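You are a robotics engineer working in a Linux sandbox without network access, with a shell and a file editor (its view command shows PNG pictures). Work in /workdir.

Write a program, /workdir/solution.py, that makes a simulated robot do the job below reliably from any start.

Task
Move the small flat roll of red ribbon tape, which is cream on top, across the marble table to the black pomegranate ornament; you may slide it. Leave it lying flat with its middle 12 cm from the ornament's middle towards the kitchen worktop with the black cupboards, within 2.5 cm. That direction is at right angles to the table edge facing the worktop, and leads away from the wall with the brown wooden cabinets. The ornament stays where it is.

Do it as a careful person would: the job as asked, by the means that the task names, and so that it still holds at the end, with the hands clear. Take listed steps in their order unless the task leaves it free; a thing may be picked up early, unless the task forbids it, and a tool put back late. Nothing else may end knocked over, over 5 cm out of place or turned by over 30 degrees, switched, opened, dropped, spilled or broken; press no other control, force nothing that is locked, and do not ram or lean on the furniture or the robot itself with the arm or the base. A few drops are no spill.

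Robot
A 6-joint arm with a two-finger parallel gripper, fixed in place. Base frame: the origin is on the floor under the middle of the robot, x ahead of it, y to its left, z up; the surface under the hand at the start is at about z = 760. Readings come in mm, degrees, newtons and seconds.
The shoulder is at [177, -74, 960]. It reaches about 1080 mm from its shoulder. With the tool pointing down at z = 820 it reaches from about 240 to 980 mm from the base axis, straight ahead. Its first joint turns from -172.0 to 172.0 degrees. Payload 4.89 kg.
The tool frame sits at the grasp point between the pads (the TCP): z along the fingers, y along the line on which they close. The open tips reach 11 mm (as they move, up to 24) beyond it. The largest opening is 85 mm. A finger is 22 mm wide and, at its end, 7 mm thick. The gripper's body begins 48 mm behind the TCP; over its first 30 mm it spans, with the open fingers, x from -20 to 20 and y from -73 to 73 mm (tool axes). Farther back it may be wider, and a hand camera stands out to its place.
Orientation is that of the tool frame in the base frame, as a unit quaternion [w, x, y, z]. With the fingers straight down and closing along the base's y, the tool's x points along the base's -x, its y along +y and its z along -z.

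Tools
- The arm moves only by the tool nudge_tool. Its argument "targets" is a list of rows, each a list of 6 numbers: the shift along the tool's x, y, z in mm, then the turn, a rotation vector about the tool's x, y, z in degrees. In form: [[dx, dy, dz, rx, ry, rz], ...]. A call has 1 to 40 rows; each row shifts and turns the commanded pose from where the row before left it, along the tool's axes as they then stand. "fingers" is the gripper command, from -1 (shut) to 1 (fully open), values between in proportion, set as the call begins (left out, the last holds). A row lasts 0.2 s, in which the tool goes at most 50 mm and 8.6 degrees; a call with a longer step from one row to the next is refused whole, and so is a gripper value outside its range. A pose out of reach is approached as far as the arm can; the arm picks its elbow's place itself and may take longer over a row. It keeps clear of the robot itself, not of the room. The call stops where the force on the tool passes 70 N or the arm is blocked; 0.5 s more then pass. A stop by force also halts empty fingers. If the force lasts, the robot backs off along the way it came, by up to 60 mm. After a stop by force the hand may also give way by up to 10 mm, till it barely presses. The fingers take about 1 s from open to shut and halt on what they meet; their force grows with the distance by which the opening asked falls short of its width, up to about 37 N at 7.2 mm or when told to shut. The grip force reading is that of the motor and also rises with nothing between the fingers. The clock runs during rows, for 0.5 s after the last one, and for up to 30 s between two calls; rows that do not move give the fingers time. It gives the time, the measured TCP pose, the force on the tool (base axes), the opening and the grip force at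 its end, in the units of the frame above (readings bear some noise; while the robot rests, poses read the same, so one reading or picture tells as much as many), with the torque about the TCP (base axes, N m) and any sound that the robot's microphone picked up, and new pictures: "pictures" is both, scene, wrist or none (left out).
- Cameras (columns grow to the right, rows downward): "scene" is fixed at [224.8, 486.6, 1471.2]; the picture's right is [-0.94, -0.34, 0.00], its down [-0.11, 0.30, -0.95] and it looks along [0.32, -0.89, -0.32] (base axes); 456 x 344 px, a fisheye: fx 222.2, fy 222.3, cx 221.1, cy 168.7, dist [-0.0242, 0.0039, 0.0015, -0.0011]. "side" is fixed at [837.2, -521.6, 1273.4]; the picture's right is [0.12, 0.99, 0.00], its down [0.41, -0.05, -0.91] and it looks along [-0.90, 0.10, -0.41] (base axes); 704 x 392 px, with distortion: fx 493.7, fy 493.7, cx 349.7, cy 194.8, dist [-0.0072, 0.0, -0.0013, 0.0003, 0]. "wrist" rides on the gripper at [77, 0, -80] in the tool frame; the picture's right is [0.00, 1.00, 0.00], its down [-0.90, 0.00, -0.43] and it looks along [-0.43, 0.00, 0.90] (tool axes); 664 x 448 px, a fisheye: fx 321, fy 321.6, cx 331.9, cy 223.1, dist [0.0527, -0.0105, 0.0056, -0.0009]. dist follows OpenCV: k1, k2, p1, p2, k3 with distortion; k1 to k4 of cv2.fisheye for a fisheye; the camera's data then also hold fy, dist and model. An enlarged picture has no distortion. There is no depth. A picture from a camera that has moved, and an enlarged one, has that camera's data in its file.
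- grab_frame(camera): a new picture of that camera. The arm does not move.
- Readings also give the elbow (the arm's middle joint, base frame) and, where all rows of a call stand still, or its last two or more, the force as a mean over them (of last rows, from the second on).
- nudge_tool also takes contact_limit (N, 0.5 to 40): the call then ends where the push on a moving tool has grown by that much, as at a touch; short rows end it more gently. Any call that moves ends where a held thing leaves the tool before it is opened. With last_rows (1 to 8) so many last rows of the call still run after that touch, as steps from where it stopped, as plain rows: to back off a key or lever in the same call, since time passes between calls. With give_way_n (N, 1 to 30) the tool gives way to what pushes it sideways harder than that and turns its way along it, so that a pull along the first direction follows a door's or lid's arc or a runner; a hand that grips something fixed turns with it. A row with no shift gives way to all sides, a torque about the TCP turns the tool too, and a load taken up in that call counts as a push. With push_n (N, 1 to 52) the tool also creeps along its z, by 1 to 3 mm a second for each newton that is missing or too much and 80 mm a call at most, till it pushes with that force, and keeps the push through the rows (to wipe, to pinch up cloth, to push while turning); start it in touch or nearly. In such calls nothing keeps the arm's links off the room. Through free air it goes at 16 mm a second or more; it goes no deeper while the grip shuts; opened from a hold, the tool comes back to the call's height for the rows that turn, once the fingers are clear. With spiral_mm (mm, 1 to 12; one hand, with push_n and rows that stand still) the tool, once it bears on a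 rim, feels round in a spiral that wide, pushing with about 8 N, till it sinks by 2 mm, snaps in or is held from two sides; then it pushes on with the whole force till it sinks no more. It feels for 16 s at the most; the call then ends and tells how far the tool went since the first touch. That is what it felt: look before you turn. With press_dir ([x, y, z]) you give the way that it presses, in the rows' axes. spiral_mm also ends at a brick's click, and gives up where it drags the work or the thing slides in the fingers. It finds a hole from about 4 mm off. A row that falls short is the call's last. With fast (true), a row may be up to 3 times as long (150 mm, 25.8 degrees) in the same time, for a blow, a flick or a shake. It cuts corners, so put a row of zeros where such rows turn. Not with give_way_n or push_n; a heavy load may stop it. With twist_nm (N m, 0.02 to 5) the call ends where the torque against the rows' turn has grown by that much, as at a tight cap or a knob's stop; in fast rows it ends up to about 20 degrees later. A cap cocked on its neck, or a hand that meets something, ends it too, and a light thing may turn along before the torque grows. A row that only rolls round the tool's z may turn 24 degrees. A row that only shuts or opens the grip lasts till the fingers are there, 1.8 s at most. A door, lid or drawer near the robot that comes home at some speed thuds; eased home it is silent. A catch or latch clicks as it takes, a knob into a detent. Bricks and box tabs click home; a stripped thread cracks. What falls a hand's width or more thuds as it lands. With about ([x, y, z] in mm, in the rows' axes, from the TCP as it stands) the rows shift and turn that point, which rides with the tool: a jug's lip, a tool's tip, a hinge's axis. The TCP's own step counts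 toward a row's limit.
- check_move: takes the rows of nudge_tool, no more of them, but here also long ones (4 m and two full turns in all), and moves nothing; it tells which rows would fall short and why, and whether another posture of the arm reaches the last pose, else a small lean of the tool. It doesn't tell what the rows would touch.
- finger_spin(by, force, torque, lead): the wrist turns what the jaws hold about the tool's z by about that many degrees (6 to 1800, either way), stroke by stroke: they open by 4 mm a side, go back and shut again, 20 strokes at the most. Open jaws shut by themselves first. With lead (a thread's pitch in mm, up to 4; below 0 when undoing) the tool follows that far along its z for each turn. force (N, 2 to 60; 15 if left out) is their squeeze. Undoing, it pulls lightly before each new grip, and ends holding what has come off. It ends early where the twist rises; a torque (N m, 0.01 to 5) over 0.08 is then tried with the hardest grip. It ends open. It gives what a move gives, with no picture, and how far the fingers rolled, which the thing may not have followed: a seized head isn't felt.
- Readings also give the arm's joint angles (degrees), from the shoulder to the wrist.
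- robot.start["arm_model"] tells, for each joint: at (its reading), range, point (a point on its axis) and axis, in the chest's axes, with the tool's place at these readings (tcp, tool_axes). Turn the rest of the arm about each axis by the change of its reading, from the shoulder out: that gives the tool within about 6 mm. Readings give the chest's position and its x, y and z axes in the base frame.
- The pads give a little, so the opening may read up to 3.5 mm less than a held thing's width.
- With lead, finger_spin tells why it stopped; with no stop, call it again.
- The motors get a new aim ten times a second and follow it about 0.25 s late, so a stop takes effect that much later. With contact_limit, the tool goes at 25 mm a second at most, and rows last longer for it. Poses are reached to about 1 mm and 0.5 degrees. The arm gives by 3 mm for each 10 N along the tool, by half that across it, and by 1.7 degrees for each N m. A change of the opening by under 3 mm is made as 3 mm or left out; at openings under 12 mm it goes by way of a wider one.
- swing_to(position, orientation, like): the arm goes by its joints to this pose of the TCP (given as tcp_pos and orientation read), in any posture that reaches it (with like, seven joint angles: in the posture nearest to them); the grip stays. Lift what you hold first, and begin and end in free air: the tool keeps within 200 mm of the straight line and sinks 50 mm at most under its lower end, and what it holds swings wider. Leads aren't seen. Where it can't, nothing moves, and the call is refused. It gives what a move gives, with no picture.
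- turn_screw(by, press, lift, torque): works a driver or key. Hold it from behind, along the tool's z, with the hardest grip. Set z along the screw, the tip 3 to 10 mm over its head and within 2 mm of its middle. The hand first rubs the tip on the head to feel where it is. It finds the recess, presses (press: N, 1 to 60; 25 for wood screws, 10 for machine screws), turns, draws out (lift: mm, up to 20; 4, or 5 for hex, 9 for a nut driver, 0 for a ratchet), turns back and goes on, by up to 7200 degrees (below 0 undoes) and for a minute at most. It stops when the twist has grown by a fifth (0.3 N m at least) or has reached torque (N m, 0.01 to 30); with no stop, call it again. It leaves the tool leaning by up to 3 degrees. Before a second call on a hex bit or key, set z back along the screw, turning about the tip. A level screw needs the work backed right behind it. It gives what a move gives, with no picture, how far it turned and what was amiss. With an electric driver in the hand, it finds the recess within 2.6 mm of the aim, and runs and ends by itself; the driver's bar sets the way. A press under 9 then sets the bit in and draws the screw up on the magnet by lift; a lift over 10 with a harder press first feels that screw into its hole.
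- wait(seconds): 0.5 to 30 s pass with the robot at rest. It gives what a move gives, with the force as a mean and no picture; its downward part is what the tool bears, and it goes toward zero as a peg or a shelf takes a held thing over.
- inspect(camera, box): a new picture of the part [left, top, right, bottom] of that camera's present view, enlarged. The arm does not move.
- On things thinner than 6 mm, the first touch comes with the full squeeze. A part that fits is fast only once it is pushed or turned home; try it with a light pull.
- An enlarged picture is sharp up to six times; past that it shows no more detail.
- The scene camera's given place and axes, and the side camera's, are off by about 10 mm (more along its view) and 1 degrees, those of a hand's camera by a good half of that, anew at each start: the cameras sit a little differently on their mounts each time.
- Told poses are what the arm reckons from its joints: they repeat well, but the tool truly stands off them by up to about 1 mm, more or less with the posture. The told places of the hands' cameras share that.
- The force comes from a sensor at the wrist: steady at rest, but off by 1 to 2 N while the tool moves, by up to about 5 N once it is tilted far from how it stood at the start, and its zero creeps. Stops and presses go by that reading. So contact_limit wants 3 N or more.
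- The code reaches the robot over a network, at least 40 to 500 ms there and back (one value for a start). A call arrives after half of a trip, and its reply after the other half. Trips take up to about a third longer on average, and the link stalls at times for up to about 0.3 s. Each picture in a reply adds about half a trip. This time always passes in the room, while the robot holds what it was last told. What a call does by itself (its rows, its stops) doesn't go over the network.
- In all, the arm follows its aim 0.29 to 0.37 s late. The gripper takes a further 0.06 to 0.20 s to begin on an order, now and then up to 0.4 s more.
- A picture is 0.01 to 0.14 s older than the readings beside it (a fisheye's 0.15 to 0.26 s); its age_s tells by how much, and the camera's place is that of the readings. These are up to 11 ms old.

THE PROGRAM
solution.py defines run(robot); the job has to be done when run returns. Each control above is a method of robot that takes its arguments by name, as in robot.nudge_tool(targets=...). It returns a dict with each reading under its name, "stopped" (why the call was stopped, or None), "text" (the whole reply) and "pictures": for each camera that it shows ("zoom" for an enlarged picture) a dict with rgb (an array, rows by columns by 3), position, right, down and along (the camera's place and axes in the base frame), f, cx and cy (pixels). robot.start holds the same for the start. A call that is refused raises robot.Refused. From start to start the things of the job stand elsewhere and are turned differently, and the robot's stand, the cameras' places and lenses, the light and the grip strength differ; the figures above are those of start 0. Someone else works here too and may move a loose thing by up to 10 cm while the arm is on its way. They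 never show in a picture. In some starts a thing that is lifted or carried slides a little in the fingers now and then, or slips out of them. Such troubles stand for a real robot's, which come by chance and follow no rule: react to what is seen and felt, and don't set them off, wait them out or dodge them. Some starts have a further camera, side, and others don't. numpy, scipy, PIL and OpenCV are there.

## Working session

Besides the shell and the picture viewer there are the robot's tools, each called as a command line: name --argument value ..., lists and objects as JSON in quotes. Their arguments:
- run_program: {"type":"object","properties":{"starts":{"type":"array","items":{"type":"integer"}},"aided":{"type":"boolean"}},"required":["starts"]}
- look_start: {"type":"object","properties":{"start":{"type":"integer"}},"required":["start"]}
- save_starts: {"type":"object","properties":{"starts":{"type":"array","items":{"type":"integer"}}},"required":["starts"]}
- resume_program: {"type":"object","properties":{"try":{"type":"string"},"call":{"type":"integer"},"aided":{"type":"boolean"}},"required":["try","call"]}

Start 0 reads:
time: 0.0
tcp_pos: [-246.6, -735.5, 1141.9]
orientation: [0.001, 0.0, 1.0, 0.0]
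ft_force: [0.0, 0.0, 0.0]
torque: [0.0, 0.0, 0.0]
finger_gap: 85.2
gripper_force: 0.0
joint angles: [-122.3, 49.2, 0.0, 18.9, 68.0, 90.0, -122.3]
elbow: [-106.1, -275.9, 1237.9]
chest position: [0.1, -0.0, 959.9]
chest axes: [[1.0, -0.0002, 0.0], [0.0002, 1.0, 0.0], [0.0, 0.0, 1.0]]
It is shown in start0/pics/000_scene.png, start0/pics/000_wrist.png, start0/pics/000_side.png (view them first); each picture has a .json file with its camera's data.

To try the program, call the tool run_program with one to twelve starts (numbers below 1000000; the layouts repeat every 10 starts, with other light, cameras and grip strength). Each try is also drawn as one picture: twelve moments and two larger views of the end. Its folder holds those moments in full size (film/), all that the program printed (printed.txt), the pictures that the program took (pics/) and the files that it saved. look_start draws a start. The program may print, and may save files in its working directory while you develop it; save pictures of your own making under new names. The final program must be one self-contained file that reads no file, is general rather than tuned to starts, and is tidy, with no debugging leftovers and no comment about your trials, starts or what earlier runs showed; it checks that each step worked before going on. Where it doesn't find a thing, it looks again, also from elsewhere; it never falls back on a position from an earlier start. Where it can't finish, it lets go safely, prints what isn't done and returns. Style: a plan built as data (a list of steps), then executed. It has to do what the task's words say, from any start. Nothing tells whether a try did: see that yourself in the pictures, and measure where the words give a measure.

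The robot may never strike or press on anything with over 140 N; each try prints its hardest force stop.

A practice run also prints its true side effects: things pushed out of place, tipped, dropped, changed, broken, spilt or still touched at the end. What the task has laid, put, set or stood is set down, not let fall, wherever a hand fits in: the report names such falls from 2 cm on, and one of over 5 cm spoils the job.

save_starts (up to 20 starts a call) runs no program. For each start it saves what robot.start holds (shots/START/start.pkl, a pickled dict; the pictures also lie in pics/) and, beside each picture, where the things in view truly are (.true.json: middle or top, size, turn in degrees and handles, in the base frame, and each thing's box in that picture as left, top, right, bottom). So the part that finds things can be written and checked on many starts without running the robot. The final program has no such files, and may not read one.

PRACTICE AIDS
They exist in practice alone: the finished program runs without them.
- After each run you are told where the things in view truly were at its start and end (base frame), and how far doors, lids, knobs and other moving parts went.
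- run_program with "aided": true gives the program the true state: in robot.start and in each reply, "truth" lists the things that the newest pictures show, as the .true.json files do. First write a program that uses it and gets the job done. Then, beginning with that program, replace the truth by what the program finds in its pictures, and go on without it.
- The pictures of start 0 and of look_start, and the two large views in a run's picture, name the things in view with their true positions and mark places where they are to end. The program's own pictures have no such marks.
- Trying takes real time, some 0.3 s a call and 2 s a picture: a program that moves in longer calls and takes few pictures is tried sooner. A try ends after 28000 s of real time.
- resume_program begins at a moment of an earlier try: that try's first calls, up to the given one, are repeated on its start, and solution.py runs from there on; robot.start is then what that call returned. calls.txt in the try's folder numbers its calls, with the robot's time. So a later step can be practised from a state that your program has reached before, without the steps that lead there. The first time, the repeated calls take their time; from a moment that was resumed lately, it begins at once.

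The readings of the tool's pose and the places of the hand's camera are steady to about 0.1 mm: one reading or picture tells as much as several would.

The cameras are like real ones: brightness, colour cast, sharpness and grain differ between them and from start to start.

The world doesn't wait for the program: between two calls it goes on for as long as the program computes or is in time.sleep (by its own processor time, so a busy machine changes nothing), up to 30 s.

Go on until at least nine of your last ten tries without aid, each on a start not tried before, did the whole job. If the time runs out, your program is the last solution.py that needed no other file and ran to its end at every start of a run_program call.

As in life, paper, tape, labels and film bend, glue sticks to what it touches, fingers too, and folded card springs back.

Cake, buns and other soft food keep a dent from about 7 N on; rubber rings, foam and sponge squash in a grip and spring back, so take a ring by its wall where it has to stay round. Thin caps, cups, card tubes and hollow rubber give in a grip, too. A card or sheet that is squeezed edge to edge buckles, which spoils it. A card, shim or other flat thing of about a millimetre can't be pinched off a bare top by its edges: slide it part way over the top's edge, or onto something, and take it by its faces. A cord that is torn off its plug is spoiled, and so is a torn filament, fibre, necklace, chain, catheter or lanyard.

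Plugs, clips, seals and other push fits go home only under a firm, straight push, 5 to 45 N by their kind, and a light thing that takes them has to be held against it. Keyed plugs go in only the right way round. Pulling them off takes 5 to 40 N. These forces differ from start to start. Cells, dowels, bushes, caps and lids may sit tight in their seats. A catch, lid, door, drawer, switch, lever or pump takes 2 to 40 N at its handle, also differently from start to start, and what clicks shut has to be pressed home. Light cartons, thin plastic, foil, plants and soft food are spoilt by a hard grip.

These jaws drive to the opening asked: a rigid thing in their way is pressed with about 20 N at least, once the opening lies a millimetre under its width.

```bash
cd /workdir; ls -laR . | head -50; cat start0/pics/*.json
```

```text
.:
total 16
drwxr-xr-x  4 agent agent 4096 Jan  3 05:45 .
drwxr-xr-x 22 root  root  4096 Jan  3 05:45 ..
drwxr-xr-x  2 agent agent 4096 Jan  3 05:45 pics
drwxr-xr-x  3 agent agent 4096 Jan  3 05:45 start0

./pics:
total 8
drwxr-xr-x 2 agent agent 4096 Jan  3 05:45 .
drwxr-xr-x 4 agent agent 4096 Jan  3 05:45 ..

./start0:
total 12
drwxr-xr-x 3 agent agent 4096 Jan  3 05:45 .
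drwxr-xr-x 4 agent agent 4096 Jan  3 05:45 ..
drwxr-xr-x 2 agent agent 4096 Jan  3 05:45 pics

./start0/pics:
total 1080
drwxr-xr-x 2 agent agent   4096 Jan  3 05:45 .
drwxr-xr-x 3 agent agent   4096 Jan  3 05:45 ..
-rw-r--r-- 1 agent agent    272 Jan  1  1970 000_scene.json
-rw-r--r-- 1 agent agent 245335 Jan  1  1970 000_scene.png
-rw-r--r-- 1 agent agent    271 Jan  1  1970 000_side.json
-rw-r--r-- 1 agent agent 453092 Jan  1  1970 000_side.png
-rw-r--r-- 1 agent agent    272 Jan  1  1970 000_wrist.json
-rw-r--r-- 1 agent agent 384518 Jan  1  1970 000_wrist.png
{"position": [224.8, 486.6, 1471.2], "right": [-0.94, -0.3412, 0.0], "down": [-0.1083, 0.2985, -0.9482], "along": [0.3235, -0.8914, -0.3175], "f": 222.2, "cx": 221.1, "cy": 168.7, "fy": 222.3, "dist": [-0.0242, 0.0039, 0.0015, -0.0011], "model": "fisheye", "age_s": 0.227}{"position": [837.2, -521.6, 1273.4], "right": [0.1154, 0.9933, 0.0], "down": [0.4115, -0.0478, -0.9101], "along": [-0.9041, 0.105, -0.4143], "f": 493.7, "cx": 349.7, "cy": 194.8, "fy": 493.7, "dist": [-0.0072, 0.0, -0.0013, 0.0003, 0], "model": "radial", "age_s": 0.022}{"position": [-321.3, -735.9, 1221.6], "right": [-0.001, 1.0, -0.001], "down": [0.9024, 0.0014, 0.4309], "along": [0.4309, -0.0004, -0.9024], "f": 321.0, "cx": 331.9, "cy": 223.1, "fy": 321.6, "dist": [0.0527, -0.0105, 0.0056, -0.0009], "model": "fisheye", "age_s": 0.171}
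```

View /workdir/start0/pics/000_scene.png

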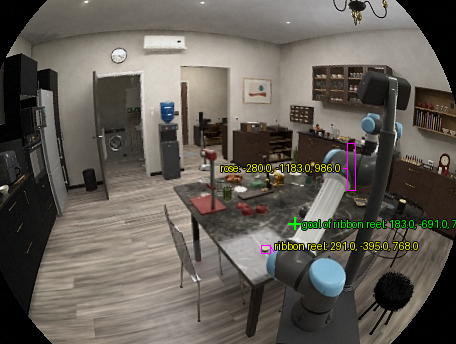

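View /workdir/start0/pics/000_wrist.png

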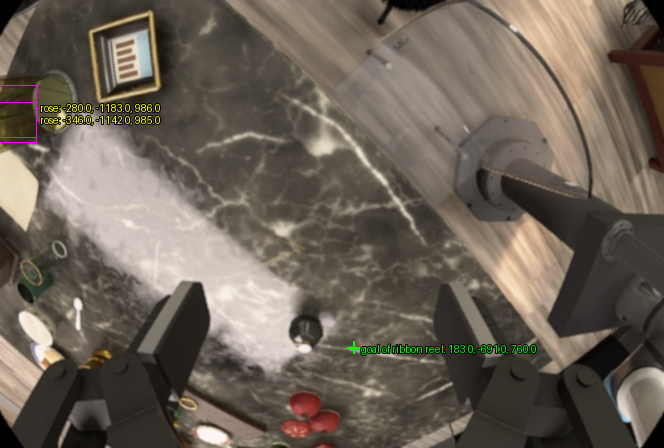

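View /workdir/start0/pics/000_side.png

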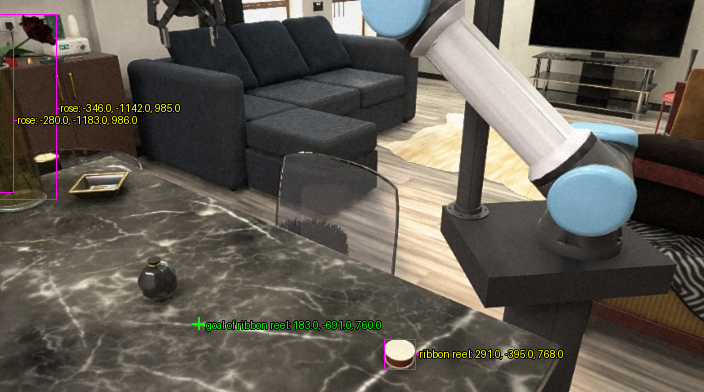

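save_starts --starts '[0,1,2,3,4,5,6,7,8,9,10,11,12,13,14,15,16,17,18,19]'

```text
shots/0: start.pkl, pics/000_scene.true.json, pics/000_wrist.true.json, pics/000_side.true.json
shots/1: start.pkl, pics/000_scene.true.json, pics/000_wrist.true.json, pics/000_side.true.json
shots/2: start.pkl, pics/000_scene.true.json, pics/000_wrist.true.json, pics/000_side.true.json
shots/3: start.pkl, pics/000_scene.true.json, pics/000_wrist.true.json, pics/000_side.true.json
shots/4: start.pkl, pics/000_scene.true.json, pics/000_wrist.true.json, pics/000_side.true.json
shots/5: start.pkl, pics/000_scene.true.json, pics/000_wrist.true.json, pics/000_side.true.json
shots/6: start.pkl, pics/000_scene.true.json, pics/000_wrist.true.json, pics/000_side.true.json
shots/7: start.pkl, pics/000_scene.true.json, pics/000_wrist.true.json, pics/000_side.true.json
shots/8: start.pkl, pics/000_scene.true.json, pics/000_wrist.true.json, pics/000_side.true.json
shots/9: start.pkl, pics/000_scene.true.json, pics/000_wrist.true.json, pics/000_side.true.json
shots/10: start.pkl, pics/000_scene.true.json, pics/000_wrist.true.json, pics/000_side.true.json
shots/11: start.pkl, pics/000_scene.true.json, pics/000_wrist.true.json, pics/000_side.true.json
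shots/12: start.pkl, pics/000_scene.true.json, pics/000_wrist.true.json, pics/000_side.true.json
shots/13: start.pkl, pics/000_scene.true.json, pics/000_wrist.true.json, pics/000_side.true.json
shots/14: start.pkl, pics/000_scene.true.json, pics/000_wrist.true.json, pics/000_side.true.json
shots/15: start.pkl, pics/000_scene.true.json, pics/000_wrist.true.json, pics/000_side.true.json
shots/16: start.pkl, pics/000_scene.true.json, pics/000_wrist.true.json, pics/000_side.true.json
shots/17: start.pkl, pics/000_scene.true.json, pics/000_wrist.true.json, pics/000_side.true.json
shots/18: start.pkl, pics/000_scene.true.json, pics/000_wrist.true.json, pics/000_side.true.json
shots/19: start.pkl, pics/000_scene.true.json, pics/000_wrist.true.json, pics/000_side.true.json
```

```bash
cd /workdir; ls -R shots | head -40; cat shots/0/pics/*.true.json; nproc; python -c "import cv2,scipy,numpy,sys;print(cv2.__version__,scipy.__version__,numpy.__version__,sys.version)"; pip list 2>/dev/null
```

```text
shots:
0
1
10
11
12
13
14
15
16
17
18
19
2
3
4
5
6
7
8
9

shots/0:
pics
start.pkl

shots/0/pics:
000_scene.json
000_scene.png
000_scene.true.json
000_side.json
000_side.png
000_side.true.json
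000_wrist.json
000_wrist.png
000_wrist.true.json

shots/1:
pics
start.pkl
{"time_s": 0.0, "things": [{"name": "ribbon reel", "centre": [291.0, -395.0, 768.0], "size": [44.0, 44.0, 16.0], "yaw": 46.0, "tilt": 0, "foot_top_z": [760.0, 776.0], "box": [261, 245, 270, 253]}, {"name": "marble table", "top": [164.0, -967.0, 760.0], "size": [1285.0, 880.0], "yaw": 45.0}, {"name": "rose", "centre": [-346.0, -1142.0, 985.0], "size": [172.0, 145.0, 425.0], "yaw": 83.0, "tilt": 12, "foot_top_z": [755.0, 1215.0]}, {"name": "rose", "centre": [-280.0, -1183.0, 986.0], "size": [198.0, 69.0, 427.0], "yaw": 53.0, "tilt": 4, "foot_top_z": [770.0, 1202.0], "box": [347, 143, 355, 190]}]}{"time_s": 0.0, "things": [{"name": "ribbon reel", "centre": [291.0, -395.0, 768.0], "size": [44.0, 44.0, 16.0], "yaw": 46.0, "tilt": 0, "foot_top_z": [760.0, 776.0], "box": [384, 339, 415, 369]}, {"name": "marble table", "top": [164.0, -967.0, 760.0], "size": [1285.0, 880.0], "yaw": 45.0}, {"name": "rose", "centre": [-346.0, -1142.0, 985.0], "size": [172.0, 145.0, 425.0], "yaw": 83.0, "tilt": 12, "foot_top_z": [755.0, 1215.0], "box": [-7, 14, 56, 199]}, {"name": "rose", "centre": [-280.0, -1183.0, 986.0], "size": [198.0, 69.0, 427.0], "yaw": 53.0, "tilt": 4, "foot_top_z": [770.0, 1202.0], "box": [-8, 31, 13, 192]}]}{"time_s": 0.0, "things": [{"name": "ribbon reel", "centre": [291.0, -395.0, 768.0], "size": [44.0, 44.0, 16.0], "yaw": 46.0, "tilt": 0, "foot_top_z": [760.0, 776.0]}, {"name": "marble table", "top": [164.0, -967.0, 760.0], "size": [1285.0, 880.0], "yaw": 45.0}, {"name": "rose", "centre": [-346.0, -1142.0, 985.0], "size": [172.0, 145.0, 425.0], "yaw": 83.0, "tilt": 12, "foot_top_z": [755.0, 1215.0], "box": [-48, 102, 36, 137]}, {"name": "rose", "centre": [-280.0, -1183.0, 986.0], "size": [198.0, 69.0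, 427.0], "yaw": 53.0, "tilt": 4, "foot_top_z": [770.0, 1202.0], "box": [-49, 85, 36, 142]}]}2
4.12.0 1.16.1 2.3.5 3.13.15 (main, Aug  5 2026, 12:25:43) [GCC 15.3.0]
```

```bash
cd /workdir; cat > show.py <<'E'
import pickle,json,numpy as np
for s in range(20):
    d=pickle.load(open(f'shots/{s}/start.pkl','rb'))
    if s==0:
        for k,v in d.items():
            if k!='pictures': print(k,v)
        for k,v in d['pictures'].items(): print(k,{a:(b if a!='rgb' else b.shape) for a,b in v.items()})
    print(s,d['tcp_pos'],d['orientation'],d.get('chest_position',d.get('chest position')))
    th={}
    for c in d['pictures']:
        print('   ',c,d['pictures'][c]['position'],d['pictures'][c]['along'],d['pictures'][c]['f'],d['pictures'][c]['rgb'].shape,d['pictures'][c].get('model'))
        for t in json.load(open(f'shots/{s}/pics/000_{c}.true.json'))['things']:
            th[(t['name'],str(t.get('centre')))]=t
    for t in th.values(): print('      ',t['name'],t.get('centre',t.get('top')),t['size'],t['yaw'])
E
python show.py
```

```text
stopped None
text time: 0.0
tcp_pos: [-246.6, -735.5, 1141.9]
orientation: [0.001, 0.0, 1.0, 0.0]
ft_force: [0.0, 0.0, 0.0]
torque: [0.0, 0.0, 0.0]
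finger_gap: 85.2
gripper_force: 0.0
joint angles: [-122.3, 49.2, 0.0, 18.9, 68.0, 90.0, -122.3]
elbow: [-106.1, -275.9, 1237.9]
chest position: [0.1, -0.0, 959.9]
chest axes: [[1.0, -0.0002, 0.0], [0.0002, 1.0, 0.0], [0.0, 0.0, 1.0]]
time 0.0
tcp_pos [-246.6, -735.5, 1141.9]
orientation [0.001, 0.0, 1.0, 0.0]
ft_force [0.0, 0.0, 0.0]
torque [0.0, 0.0, 0.0]
finger_gap 85.2
gripper_force 0.0
joint angles [-122.3, 49.2, 0.0, 18.9, 68.0, 90.0, -122.3]
elbow [-106.1, -275.9, 1237.9]
chest position [0.1, -0.0, 959.9]
chest axes [[1.0, -0.0002, 0.0], [0.0002, 1.0, 0.0], [0.0, 0.0, 1.0]]
arm_model {'at': [-122.31, 49.2, 0.0, 18.86, 68.04, 89.95, -122.34], 'range': [[-170.0, 170.0], [-95.0, 112.0], [0.0, 0.0], [2.0, 164.0], [-66.0, 273.0], [-170.0, 170.0], [-175.0, 175.0]], 'point': [[60.0, 0.0, 0.0], [176.6, -73.8, 0.0], [176.6, -73.8, 0.0], [-106.0, -275.7, 277.7], [-300.4, -583.0, 424.1], [-193.0, -650.9, 424.1], [-246.4, -735.4, 324.1]], 'axis': [[0.0, 0.0, 1.0], [0.8452, -0.5344, 0.0], [0.0, 0.0, 0.0], [0.8452, -0.5344, 0.0], [-0.8452, 0.5344, 0.0], [0.5344, 0.8452, 0.0003], [0.0009, -0.0001, -1.0]], 'slides': [False, False, False, False, False, False, False], 'tcp': [-246.3, -735.4, 182.1], 'tool_axes': [[-1.0, -0.0006, -0.0009], [-0.0006, 1.0, -0.0001], [0.0009, -0.0001, -1.0]]}
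scene {'position': array([ 224.8,  486.6, 1471.2]), 'right': array([-0.94  , -0.3412,  0.    ]), 'down': array([-0.1083,  0.2985, -0.9482]), 'along': array([ 0.3235, -0.8914, -0.3175]), 'f': 222.2, 'cx': 221.1, 'cy': 168.7, 'fy': 222.3, 'dist': array([-0.0242,  0.0039,  0.0015, -0.0011]), 'model': 'fisheye', 'age_s': 0.227, 'rgb': (344, 456, 3)}
wrist {'position': array([-321.3, -735.9, 1221.6]), 'right': array([-0.001,  1.   , -0.001]), 'down': array([0.9024, 0.0014, 0.4309]), 'along': array([ 4.309e-01, -4.000e-04, -9.024e-01]), 'f': 321.0, 'cx': 331.9, 'cy': 223.1, 'fy': 321.6, 'dist': array([ 0.0527, -0.0105,  0.0056, -0.0009]), 'model': 'fisheye', 'age_s': 0.171, 'rgb': (448, 664, 3)}
side {'position': array([ 837.2, -521.6, 1273.4]), 'right': array([0.1154, 0.9933, 0.    ]), 'down': array([ 0.4115, -0.0478, -0.9101]), 'along': array([-0.9041,  0.105 , -0.4143]), 'f': 493.7, 'cx': 349.7, 'cy': 194.8, 'fy': 493.7, 'dist': array([-0.0072,  0.    , -0.0013,  0.0003,  0.    ]), 'model': 'radial', 'age_s': 0.022, 'rgb': (392, 704, 3)}
0 [-246.6, -735.5, 1141.9] [0.001, 0.0, 1.0, 0.0] [0.1, -0.0, 959.9]
    scene [ 224.8  486.6 1471.2] [ 0.3235 -0.8914 -0.3175] 222.2 (344, 456, 3) fisheye
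    wrist [-321.3 -735.9 1221.6] [ 4.309e-01 -4.000e-04 -9.024e-01] 321.0 (448, 664, 3) fisheye
    side [ 837.2 -521.6 1273.4] [-0.9041  0.105  -0.4143] 493.7 (392, 704, 3) radial
       ribbon reel [291.0, -395.0, 768.0] [44.0, 44.0, 16.0] 46.0
       marble table [164.0, -967.0, 760.0] [1285.0, 880.0] 45.0
       rose [-346.0, -1142.0, 985.0] [172.0, 145.0, 425.0] 83.0
       rose [-280.0, -1183.0, 986.0] [198.0, 69.0, 427.0] 53.0
1 [285.2, -412.1, 1026.5] [0.0, 0.0, 1.0, 0.0] [-0.1, 0.1, 960.1]
    scene [ 409.   640.7 1308.3] [ 0.5966 -0.6178 -0.5122] 222.2 (344, 456, 3) fisheye
    wrist [ 210.4 -412.7 1105.8] [ 0.4293 -0.0029 -0.9031] 321.0 (448, 664, 3) fisheye
    side [ 911.4 -478.  1118.7] [-0.9548  0.0228 -0.2965] 521.9 (392, 704, 3) radial
       ribbon reel [322.0, -397.0, 768.0] [44.0, 44.0, 16.0] 52.0
       marble table [129.0, -1073.0, 760.0] [1285.0, 880.0] 45.0
2 [439.0, -372.6, 1033.6] [0.0, 0.0, 1.0, 0.001] [0.1, -0.1, 960.0]
    scene [  61.4 -505.8 1308. ] [ 0.7544 -0.3888 -0.5288] 222.2 (344, 456, 3) fisheye
    wrist [ 364.2 -373.3 1113.1] [ 4.310e-01  6.000e-04 -9.023e-01] 321.0 (448, 664, 3) fisheye
    side [  856.4 -1113.7  1126.6] [-0.7838  0.5557 -0.2773] 521.9 (392, 704, 3) radial
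       ribbon reel [375.0, -595.0, 768.0] [44.0, 44.0, 16.0] 72.0
       marble table [200.0, -1073.0, 760.0] [1285.0, 880.0] 45.0
3 [-394.0, -669.3, 1142.2] [0.0, -0.001, 1.0, -0.003] [0.2, 0.1, 959.8]
    scene [ 229.5  489.2 1471.5] [ 0.6272 -0.7183 -0.3011] 222.2 (344, 456, 3) fisheye
    wrist [-469.2 -669.5 1222. ] [ 0.429  -0.0023 -0.9033] 321.0 (448, 664, 3) fisheye
    side [  402.9 -1376.9  1220.7] [-0.4361  0.8372 -0.3301] 521.9 (392, 704, 3) radial
       ribbon reel [329.0, -632.0, 768.0] [44.0, 44.0, 16.0] -102.0
       marble table [164.0, -1038.0, 760.0] [1285.0, 880.0] 45.0
4 [-48.1, -558.2, 1029.3] [0.0, 0.0, 1.0, 0.0] [-0.1, -0.1, 960.0]
    scene [  60.8 -502.8 1465.8] [ 0.7185 -0.1853 -0.6704] 222.2 (344, 456, 3) fisheye
    wrist [-123.1 -558.9 1108.8] [ 0.4305  0.0028 -0.9026] 321.0 (448, 664, 3) fisheye
    side [-514.9 -960.6 1101.4] [ 0.89    0.3818 -0.2492] 521.9 (392, 704, 3) radial
       ribbon reel [288.0, -700.0, 768.0] [44.0, 44.0, 16.0] 112.0
       marble table [129.0, -1002.0, 760.0] [1285.0, 880.0] 45.0
5 [617.2, -190.1, 970.1] [0.0, 0.0, 1.0, 0.0] [-0.1, -0.1, 959.8]
    scene [  49.6 -639.1 1305.6] [-0.0289  0.7235 -0.6898] 222.2 (344, 456, 3) fisheye
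    wrist [ 542.3 -190.7 1049.4] [ 4.305e-01  4.000e-04 -9.026e-01] 321.0 (448, 664, 3) fisheye
    side [ 322.3  785.3 1061. ] [ 0.3013 -0.9227 -0.2404] 521.9 (392, 704, 3) radial
       ribbon reel [615.0, 297.0, 768.0] [44.0, 44.0, 16.0] -48.0
       marble table [950.0, -217.0, 760.0] [1285.0, 880.0] 90.0
6 [233.9, -366.5, 1030.9] [0.0, 0.0, 1.0, 0.0] [-0.1, -0.0, 960.0]
    scene [ 407.4  491.9 1299.7] [ 0.4921 -0.5354 -0.6864] 222.2 (344, 456, 3) fisheye
    wrist [ 158.8 -366.9 1110.1] [ 4.302e-01  1.000e-04 -9.027e-01] 321.0 (448, 664, 3) fisheye
    side [ 846.9 -918.8 1133.6] [-0.8674  0.3841 -0.3162] 521.9 (392, 704, 3) radial
       ribbon reel [204.0, -844.0, 768.0] [44.0, 44.0, 16.0] 121.0
       marble table [235.0, -1038.0, 760.0] [1285.0, 880.0] 45.0
7 [120.4, -508.7, 1052.5] [0.0, 0.0, 1.0, 0.0] [0.1, -0.1, 960.0]
    scene [  60.3 -509.9 1471.2] [ 0.6868 -0.6552 -0.3146] 222.2 (344, 456, 3) fisheye
    wrist [  45.7 -509.3 1131.7] [ 0.4287 -0.002  -0.9034] 321.0 (448, 664, 3) fisheye
    side [  304.5 -1327.2  1091. ] [-0.1385  0.9458 -0.2939] 521.9 (392, 704, 3) radial
       ribbon reel [342.0, -777.0, 768.0] [44.0, 44.0, 16.0] 148.0
       marble table [164.0, -1038.0, 760.0] [1285.0, 880.0] 45.0
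8 [482.2, -232.9, 976.8] [0.0, 0.0, 1.0, 0.0] [-0.1, 0.0, 959.9]
    scene [  54.4 -505.2 1302.5] [ 0.2915 -0.3414 -0.8936] 222.2 (344, 456, 3) fisheye
    wrist [ 407.2 -233.8 1056.3] [ 0.4304  0.0017 -0.9026] 321.0 (448, 664, 3) fisheye
    side [-415.4 -211.4 1141.7] [ 0.9071 -0.3266 -0.2656] 521.9 (392, 704, 3) radial
       ribbon reel [330.0, -501.0, 768.0] [44.0, 44.0, 16.0] 128.0
       marble table [129.0, -1002.0, 760.0] [1285.0, 880.0] 45.0
9 [-77.6, -772.3, 1047.9] [0.0, 0.0, 1.0, 0.0] [-0.1, -0.0, 959.9]
    scene [ 216.1 -500.7 1301.5] [-0.2629 -0.0461 -0.9637] 222.2 (344, 456, 3) fisheye
    wrist [-152.4 -772.6 1127.4] [ 0.4304 -0.0011 -0.9026] 321.0 (448, 664, 3) fisheye
    side [ 925.  -246.  1270.2] [-0.8103 -0.3989 -0.4292] 521.9 (392, 704, 3) radial
       ribbon reel [282.0, -325.0, 768.0] [44.0, 44.0, 16.0] -76.0
       pomegranate ornament [210.0, -960.0, 798.0] [63.0, 63.0, 76.0] 45.0
       rose [-310.0, -1177.0, 985.0] [172.0, 145.0, 425.0] 83.0
       rose [-245.0, -1219.0, 986.0] [198.0, 69.0, 427.0] 53.0
10 [375.3, -452.2, 1017.8] [0.0, 0.0, 1.0, 0.0] [-0.1, -0.1, 960.0]
    scene [  49.2 -498.2 1301.1] [-0.051   0.1188 -0.9916] 222.2 (344, 456, 3) fisheye
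    wrist [ 300.6 -452.8 1097.1] [ 4.306e-01  4.000e-04 -9.025e-01] 321.0 (448, 664, 3) fisheye
    side [-536.6 -344.9 1027. ] [ 0.9862 -0.1061 -0.1273] 521.9 (392, 704, 3) radial
       ribbon reel [291.0, -395.0, 768.0] [44.0, 44.0, 16.0] 46.0
       marble table [164.0, -967.0, 760.0] [1285.0, 880.0] 45.0
       pomegranate half [456.0, -746.0, 780.0] [80.0, 80.0, 40.0] 45.0
       pomegranate half [375.0, -792.0, 780.0] [80.0, 80.0, 40.0] 45.0
11 [65.7, -592.1, 1027.5] [0.0, 0.001, 1.0, 0.0] [0.2, -0.1, 959.9]
    scene [  54.  -634.2 1463. ] [ 0.1892  0.7559 -0.6268] 222.2 (344, 456, 3) fisheye
    wrist [  -9.2 -592.7 1107. ] [ 0.4303 -0.0013 -0.9027] 321.0 (448, 664, 3) fisheye
    side [ 885.1 -691.9 1088. ] [-0.9323  0.265  -0.2462] 521.9 (392, 704, 3) radial
       ribbon reel [322.0, -397.0, 768.0] [44.0, 44.0, 16.0] 52.0
       marble table [129.0, -1073.0, 760.0] [1285.0, 880.0] 45.0
       pomegranate ornament [52.0, -850.0, 798.0] [63.0, 63.0, 76.0] 45.0
12 [165.2, -561.8, 998.8] [-0.001, 0.0, 1.0, 0.0] [-0.0, 0.1, 959.9]
    scene [ 229.5 -495.1 1305.3] [ 0.6292  0.3258 -0.7057] 222.2 (344, 456, 3) fisheye
    wrist [  90.  -562.4 1078.5] [ 4.288e-01  1.000e-04 -9.034e-01] 321.0 (448, 664, 3) fisheye
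    side [-595.9 -681.9 1066.9] [ 0.9847 -0.0311 -0.1717] 521.9 (392, 704, 3) radial
       ribbon reel [375.0, -595.0, 768.0] [44.0, 44.0, 16.0] 72.0
       marble table [200.0, -1073.0, 760.0] [1285.0, 880.0] 45.0
13 [-370.2, -681.4, 1141.8] [0.0, 0.001, 1.0, 0.0] [-0.1, 0.1, 960.2]
    scene [ 216.6 -494.8 1462.3] [-0.2295  0.3456 -0.9099] 222.2 (344, 456, 3) fisheye
    wrist [-445.4 -682.1 1221.5] [ 0.4298  0.0015 -0.9029] 321.0 (448, 664, 3) fisheye
    side [-832.6 -745.6 1080.2] [ 0.9892  0.1223 -0.0809] 521.9 (392, 704, 3) radial
       ribbon reel [329.0, -632.0, 768.0] [44.0, 44.0, 16.0] -102.0
       marble table [164.0, -1038.0, 760.0] [1285.0, 880.0] 45.0
14 [324.5, -419.7, 967.2] [-0.001, 0.001, 1.0, 0.001] [-0.0, -0.1, 960.0]
    scene [ 216.7 -648.7 1301.3] [-0.2161  0.0896 -0.9723] 222.2 (344, 456, 3) fisheye
    wrist [ 249.5 -420.3 1047. ] [ 0.4294  0.0015 -0.9032] 321.0 (448, 664, 3) fisheye
    side [-518.9 -524.3 1115.2] [ 0.9463 -0.2208 -0.2362] 521.9 (392, 704, 3) radial
       ribbon reel [288.0, -700.0, 768.0] [44.0, 44.0, 16.0] 112.0
       marble table [129.0, -1002.0, 760.0] [1285.0, 880.0] 45.0
       pomegranate half [421.0, -781.0, 780.0] [80.0, 80.0, 40.0] 45.0
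15 [627.3, 152.0, 1060.1] [0.0, 0.0, 1.0, 0.0] [0.1, 0.1, 959.9]
    scene [ 393.2 -634.9 1305.9] [-0.3489  0.7823 -0.5161] 222.2 (344, 456, 3) fisheye
    wrist [ 552.4  151.5 1139.6] [ 0.4295  0.0018 -0.9031] 321.0 (448, 664, 3) fisheye
    side [1074.7 -793.9 1227.2] [-0.5249  0.7252 -0.4456] 456.3 (392, 704, 3) radial
       ribbon reel [615.0, 297.0, 768.0] [44.0, 44.0, 16.0] -48.0
       marble table [950.0, -218.0, 760.0] [1285.0, 880.0] 90.0
16 [-102.0, -769.2, 987.5] [0.0, 0.001, 1.0, 0.0] [0.1, -0.2, 960.1]
    scene [ 401.2 -648.2 1455. ] [ 0.0817  0.1206 -0.9893] 222.2 (344, 456, 3) fisheye
    wrist [-177.1 -769.6 1067.1] [ 4.316e-01  7.000e-04 -9.021e-01] 321.0 (448, 664, 3) fisheye
    side [  310.7 -1381.8  1076.3] [-0.3734  0.8847 -0.2789] 521.9 (392, 704, 3) radial
       ribbon reel [203.0, -844.0, 768.0] [44.0, 44.0, 16.0] 121.0
       marble table [235.0, -1038.0, 760.0] [1285.0, 880.0] 45.0
       pomegranate ornament [83.0, -861.0, 798.0] [63.0, 63.0, 76.0] 45.0
       square dish [-306.0, -1100.0, 774.0] [112.0, 112.0, 28.0] 3.0
17 [308.8, -355.7, 959.7] [0.0, 0.001, 1.0, 0.0] [0.0, 0.0, 959.9]
    scene [ 405.6  644.6 1463. ] [ 0.3725 -0.3575 -0.8564] 222.2 (344, 456, 3) fisheye
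    wrist [ 233.8 -356.6 1039.3] [ 0.4303 -0.0017 -0.9027] 321.0 (448, 664, 3) fisheye
    side [-394.1 -463.3 1160.4] [ 0.9234 -0.2011 -0.327 ] 521.9 (392, 704, 3) radial
       ribbon reel [341.0, -777.0, 768.0] [44.0, 44.0, 16.0] 148.0
       marble table [164.0, -1038.0, 760.0] [1285.0, 880.0] 45.0
18 [17.6, -631.0, 979.7] [0.0, 0.001, 1.0, 0.0] [0.0, 0.4, 960.0]
    scene [ 391.9 -654.3 1464.1] [-0.5386 -0.2875 -0.792 ] 222.2 (344, 456, 3) fisheye
    wrist [ -56.5 -631.6 1057.8] [ 0.431  -0.     -0.9023] 321.0 (448, 664, 3) fisheye
    side [  411.6 -1134.2  1090.3] [-0.3687  0.8929 -0.2586] 521.9 (392, 704, 3) radial
       ribbon reel [330.0, -501.0, 768.0] [44.0, 44.0, 16.0] 128.0
       marble table [129.0, -1002.0, 760.0] [1285.0, 880.0] 45.0
       pomegranate ornament [82.0, -750.0, 798.0] [63.0, 63.0, 76.0] 45.0
       pomegranate half [339.0, -827.0, 780.0] [80.0, 80.0, 40.0] 45.0
19 [-231.0, -740.7, 932.1] [0.0, 0.0, 1.0, 0.0] [0.2, -0.0, 959.9]
    scene [  59.3 -653.6 1304.6] [ 0.6099 -0.241  -0.7549] 222.2 (344, 456, 3) fisheye
    wrist [-306.1 -741.5 1011.8] [ 4.316e-01 -6.000e-04 -9.022e-01] 321.0 (448, 664, 3) fisheye
    side [ 995.8 -294.9 1076.4] [-0.9171 -0.3364 -0.2137] 521.9 (392, 704, 3) radial
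       ribbon reel [282.0, -325.0, 768.0] [44.0, 44.0, 16.0] -76.0
       marble table [200.0, -1002.0, 760.0] [1285.0, 880.0] 45.0
       square dish [-341.0, -1065.0, 774.0] [112.0, 112.0, 28.0] 3.0
       rose [-310.0, -1177.0, 985.0] [172.0, 145.0, 425.0] 83.0
```

```bash
cd /workdir; cat > mont.py <<'E'
import pickle,numpy as np,cv2,sys
from PIL import Image
def mont(starts,name):
    rows=[]
    for s in starts:
        d=pickle.load(open(f'shots/{s}/start.pkl','rb'))
        ims=[]
        for c,w in (('scene',456),('wrist',664),('side',704)):
            im=np.zeros((448,w,3),np.uint8)
            if c in d['pictures']:
                a=d['pictures'][c]['rgb']; im[:a.shape[0],:a.shape[1]]=a
            ims.append(im)
        r=np.hstack(ims); cv2.putText(r,str(s),(10,420),0,1.5,(255,255,0),2)
        rows.append(r)
    Image.fromarray(np.vstack(rows)).save(name)
for i in range(7): mont([s for s in range(3*i,3*i+3) if s<20],f'pics/m{i}.png')
E
python mont.py
```

```text
(no output)
```

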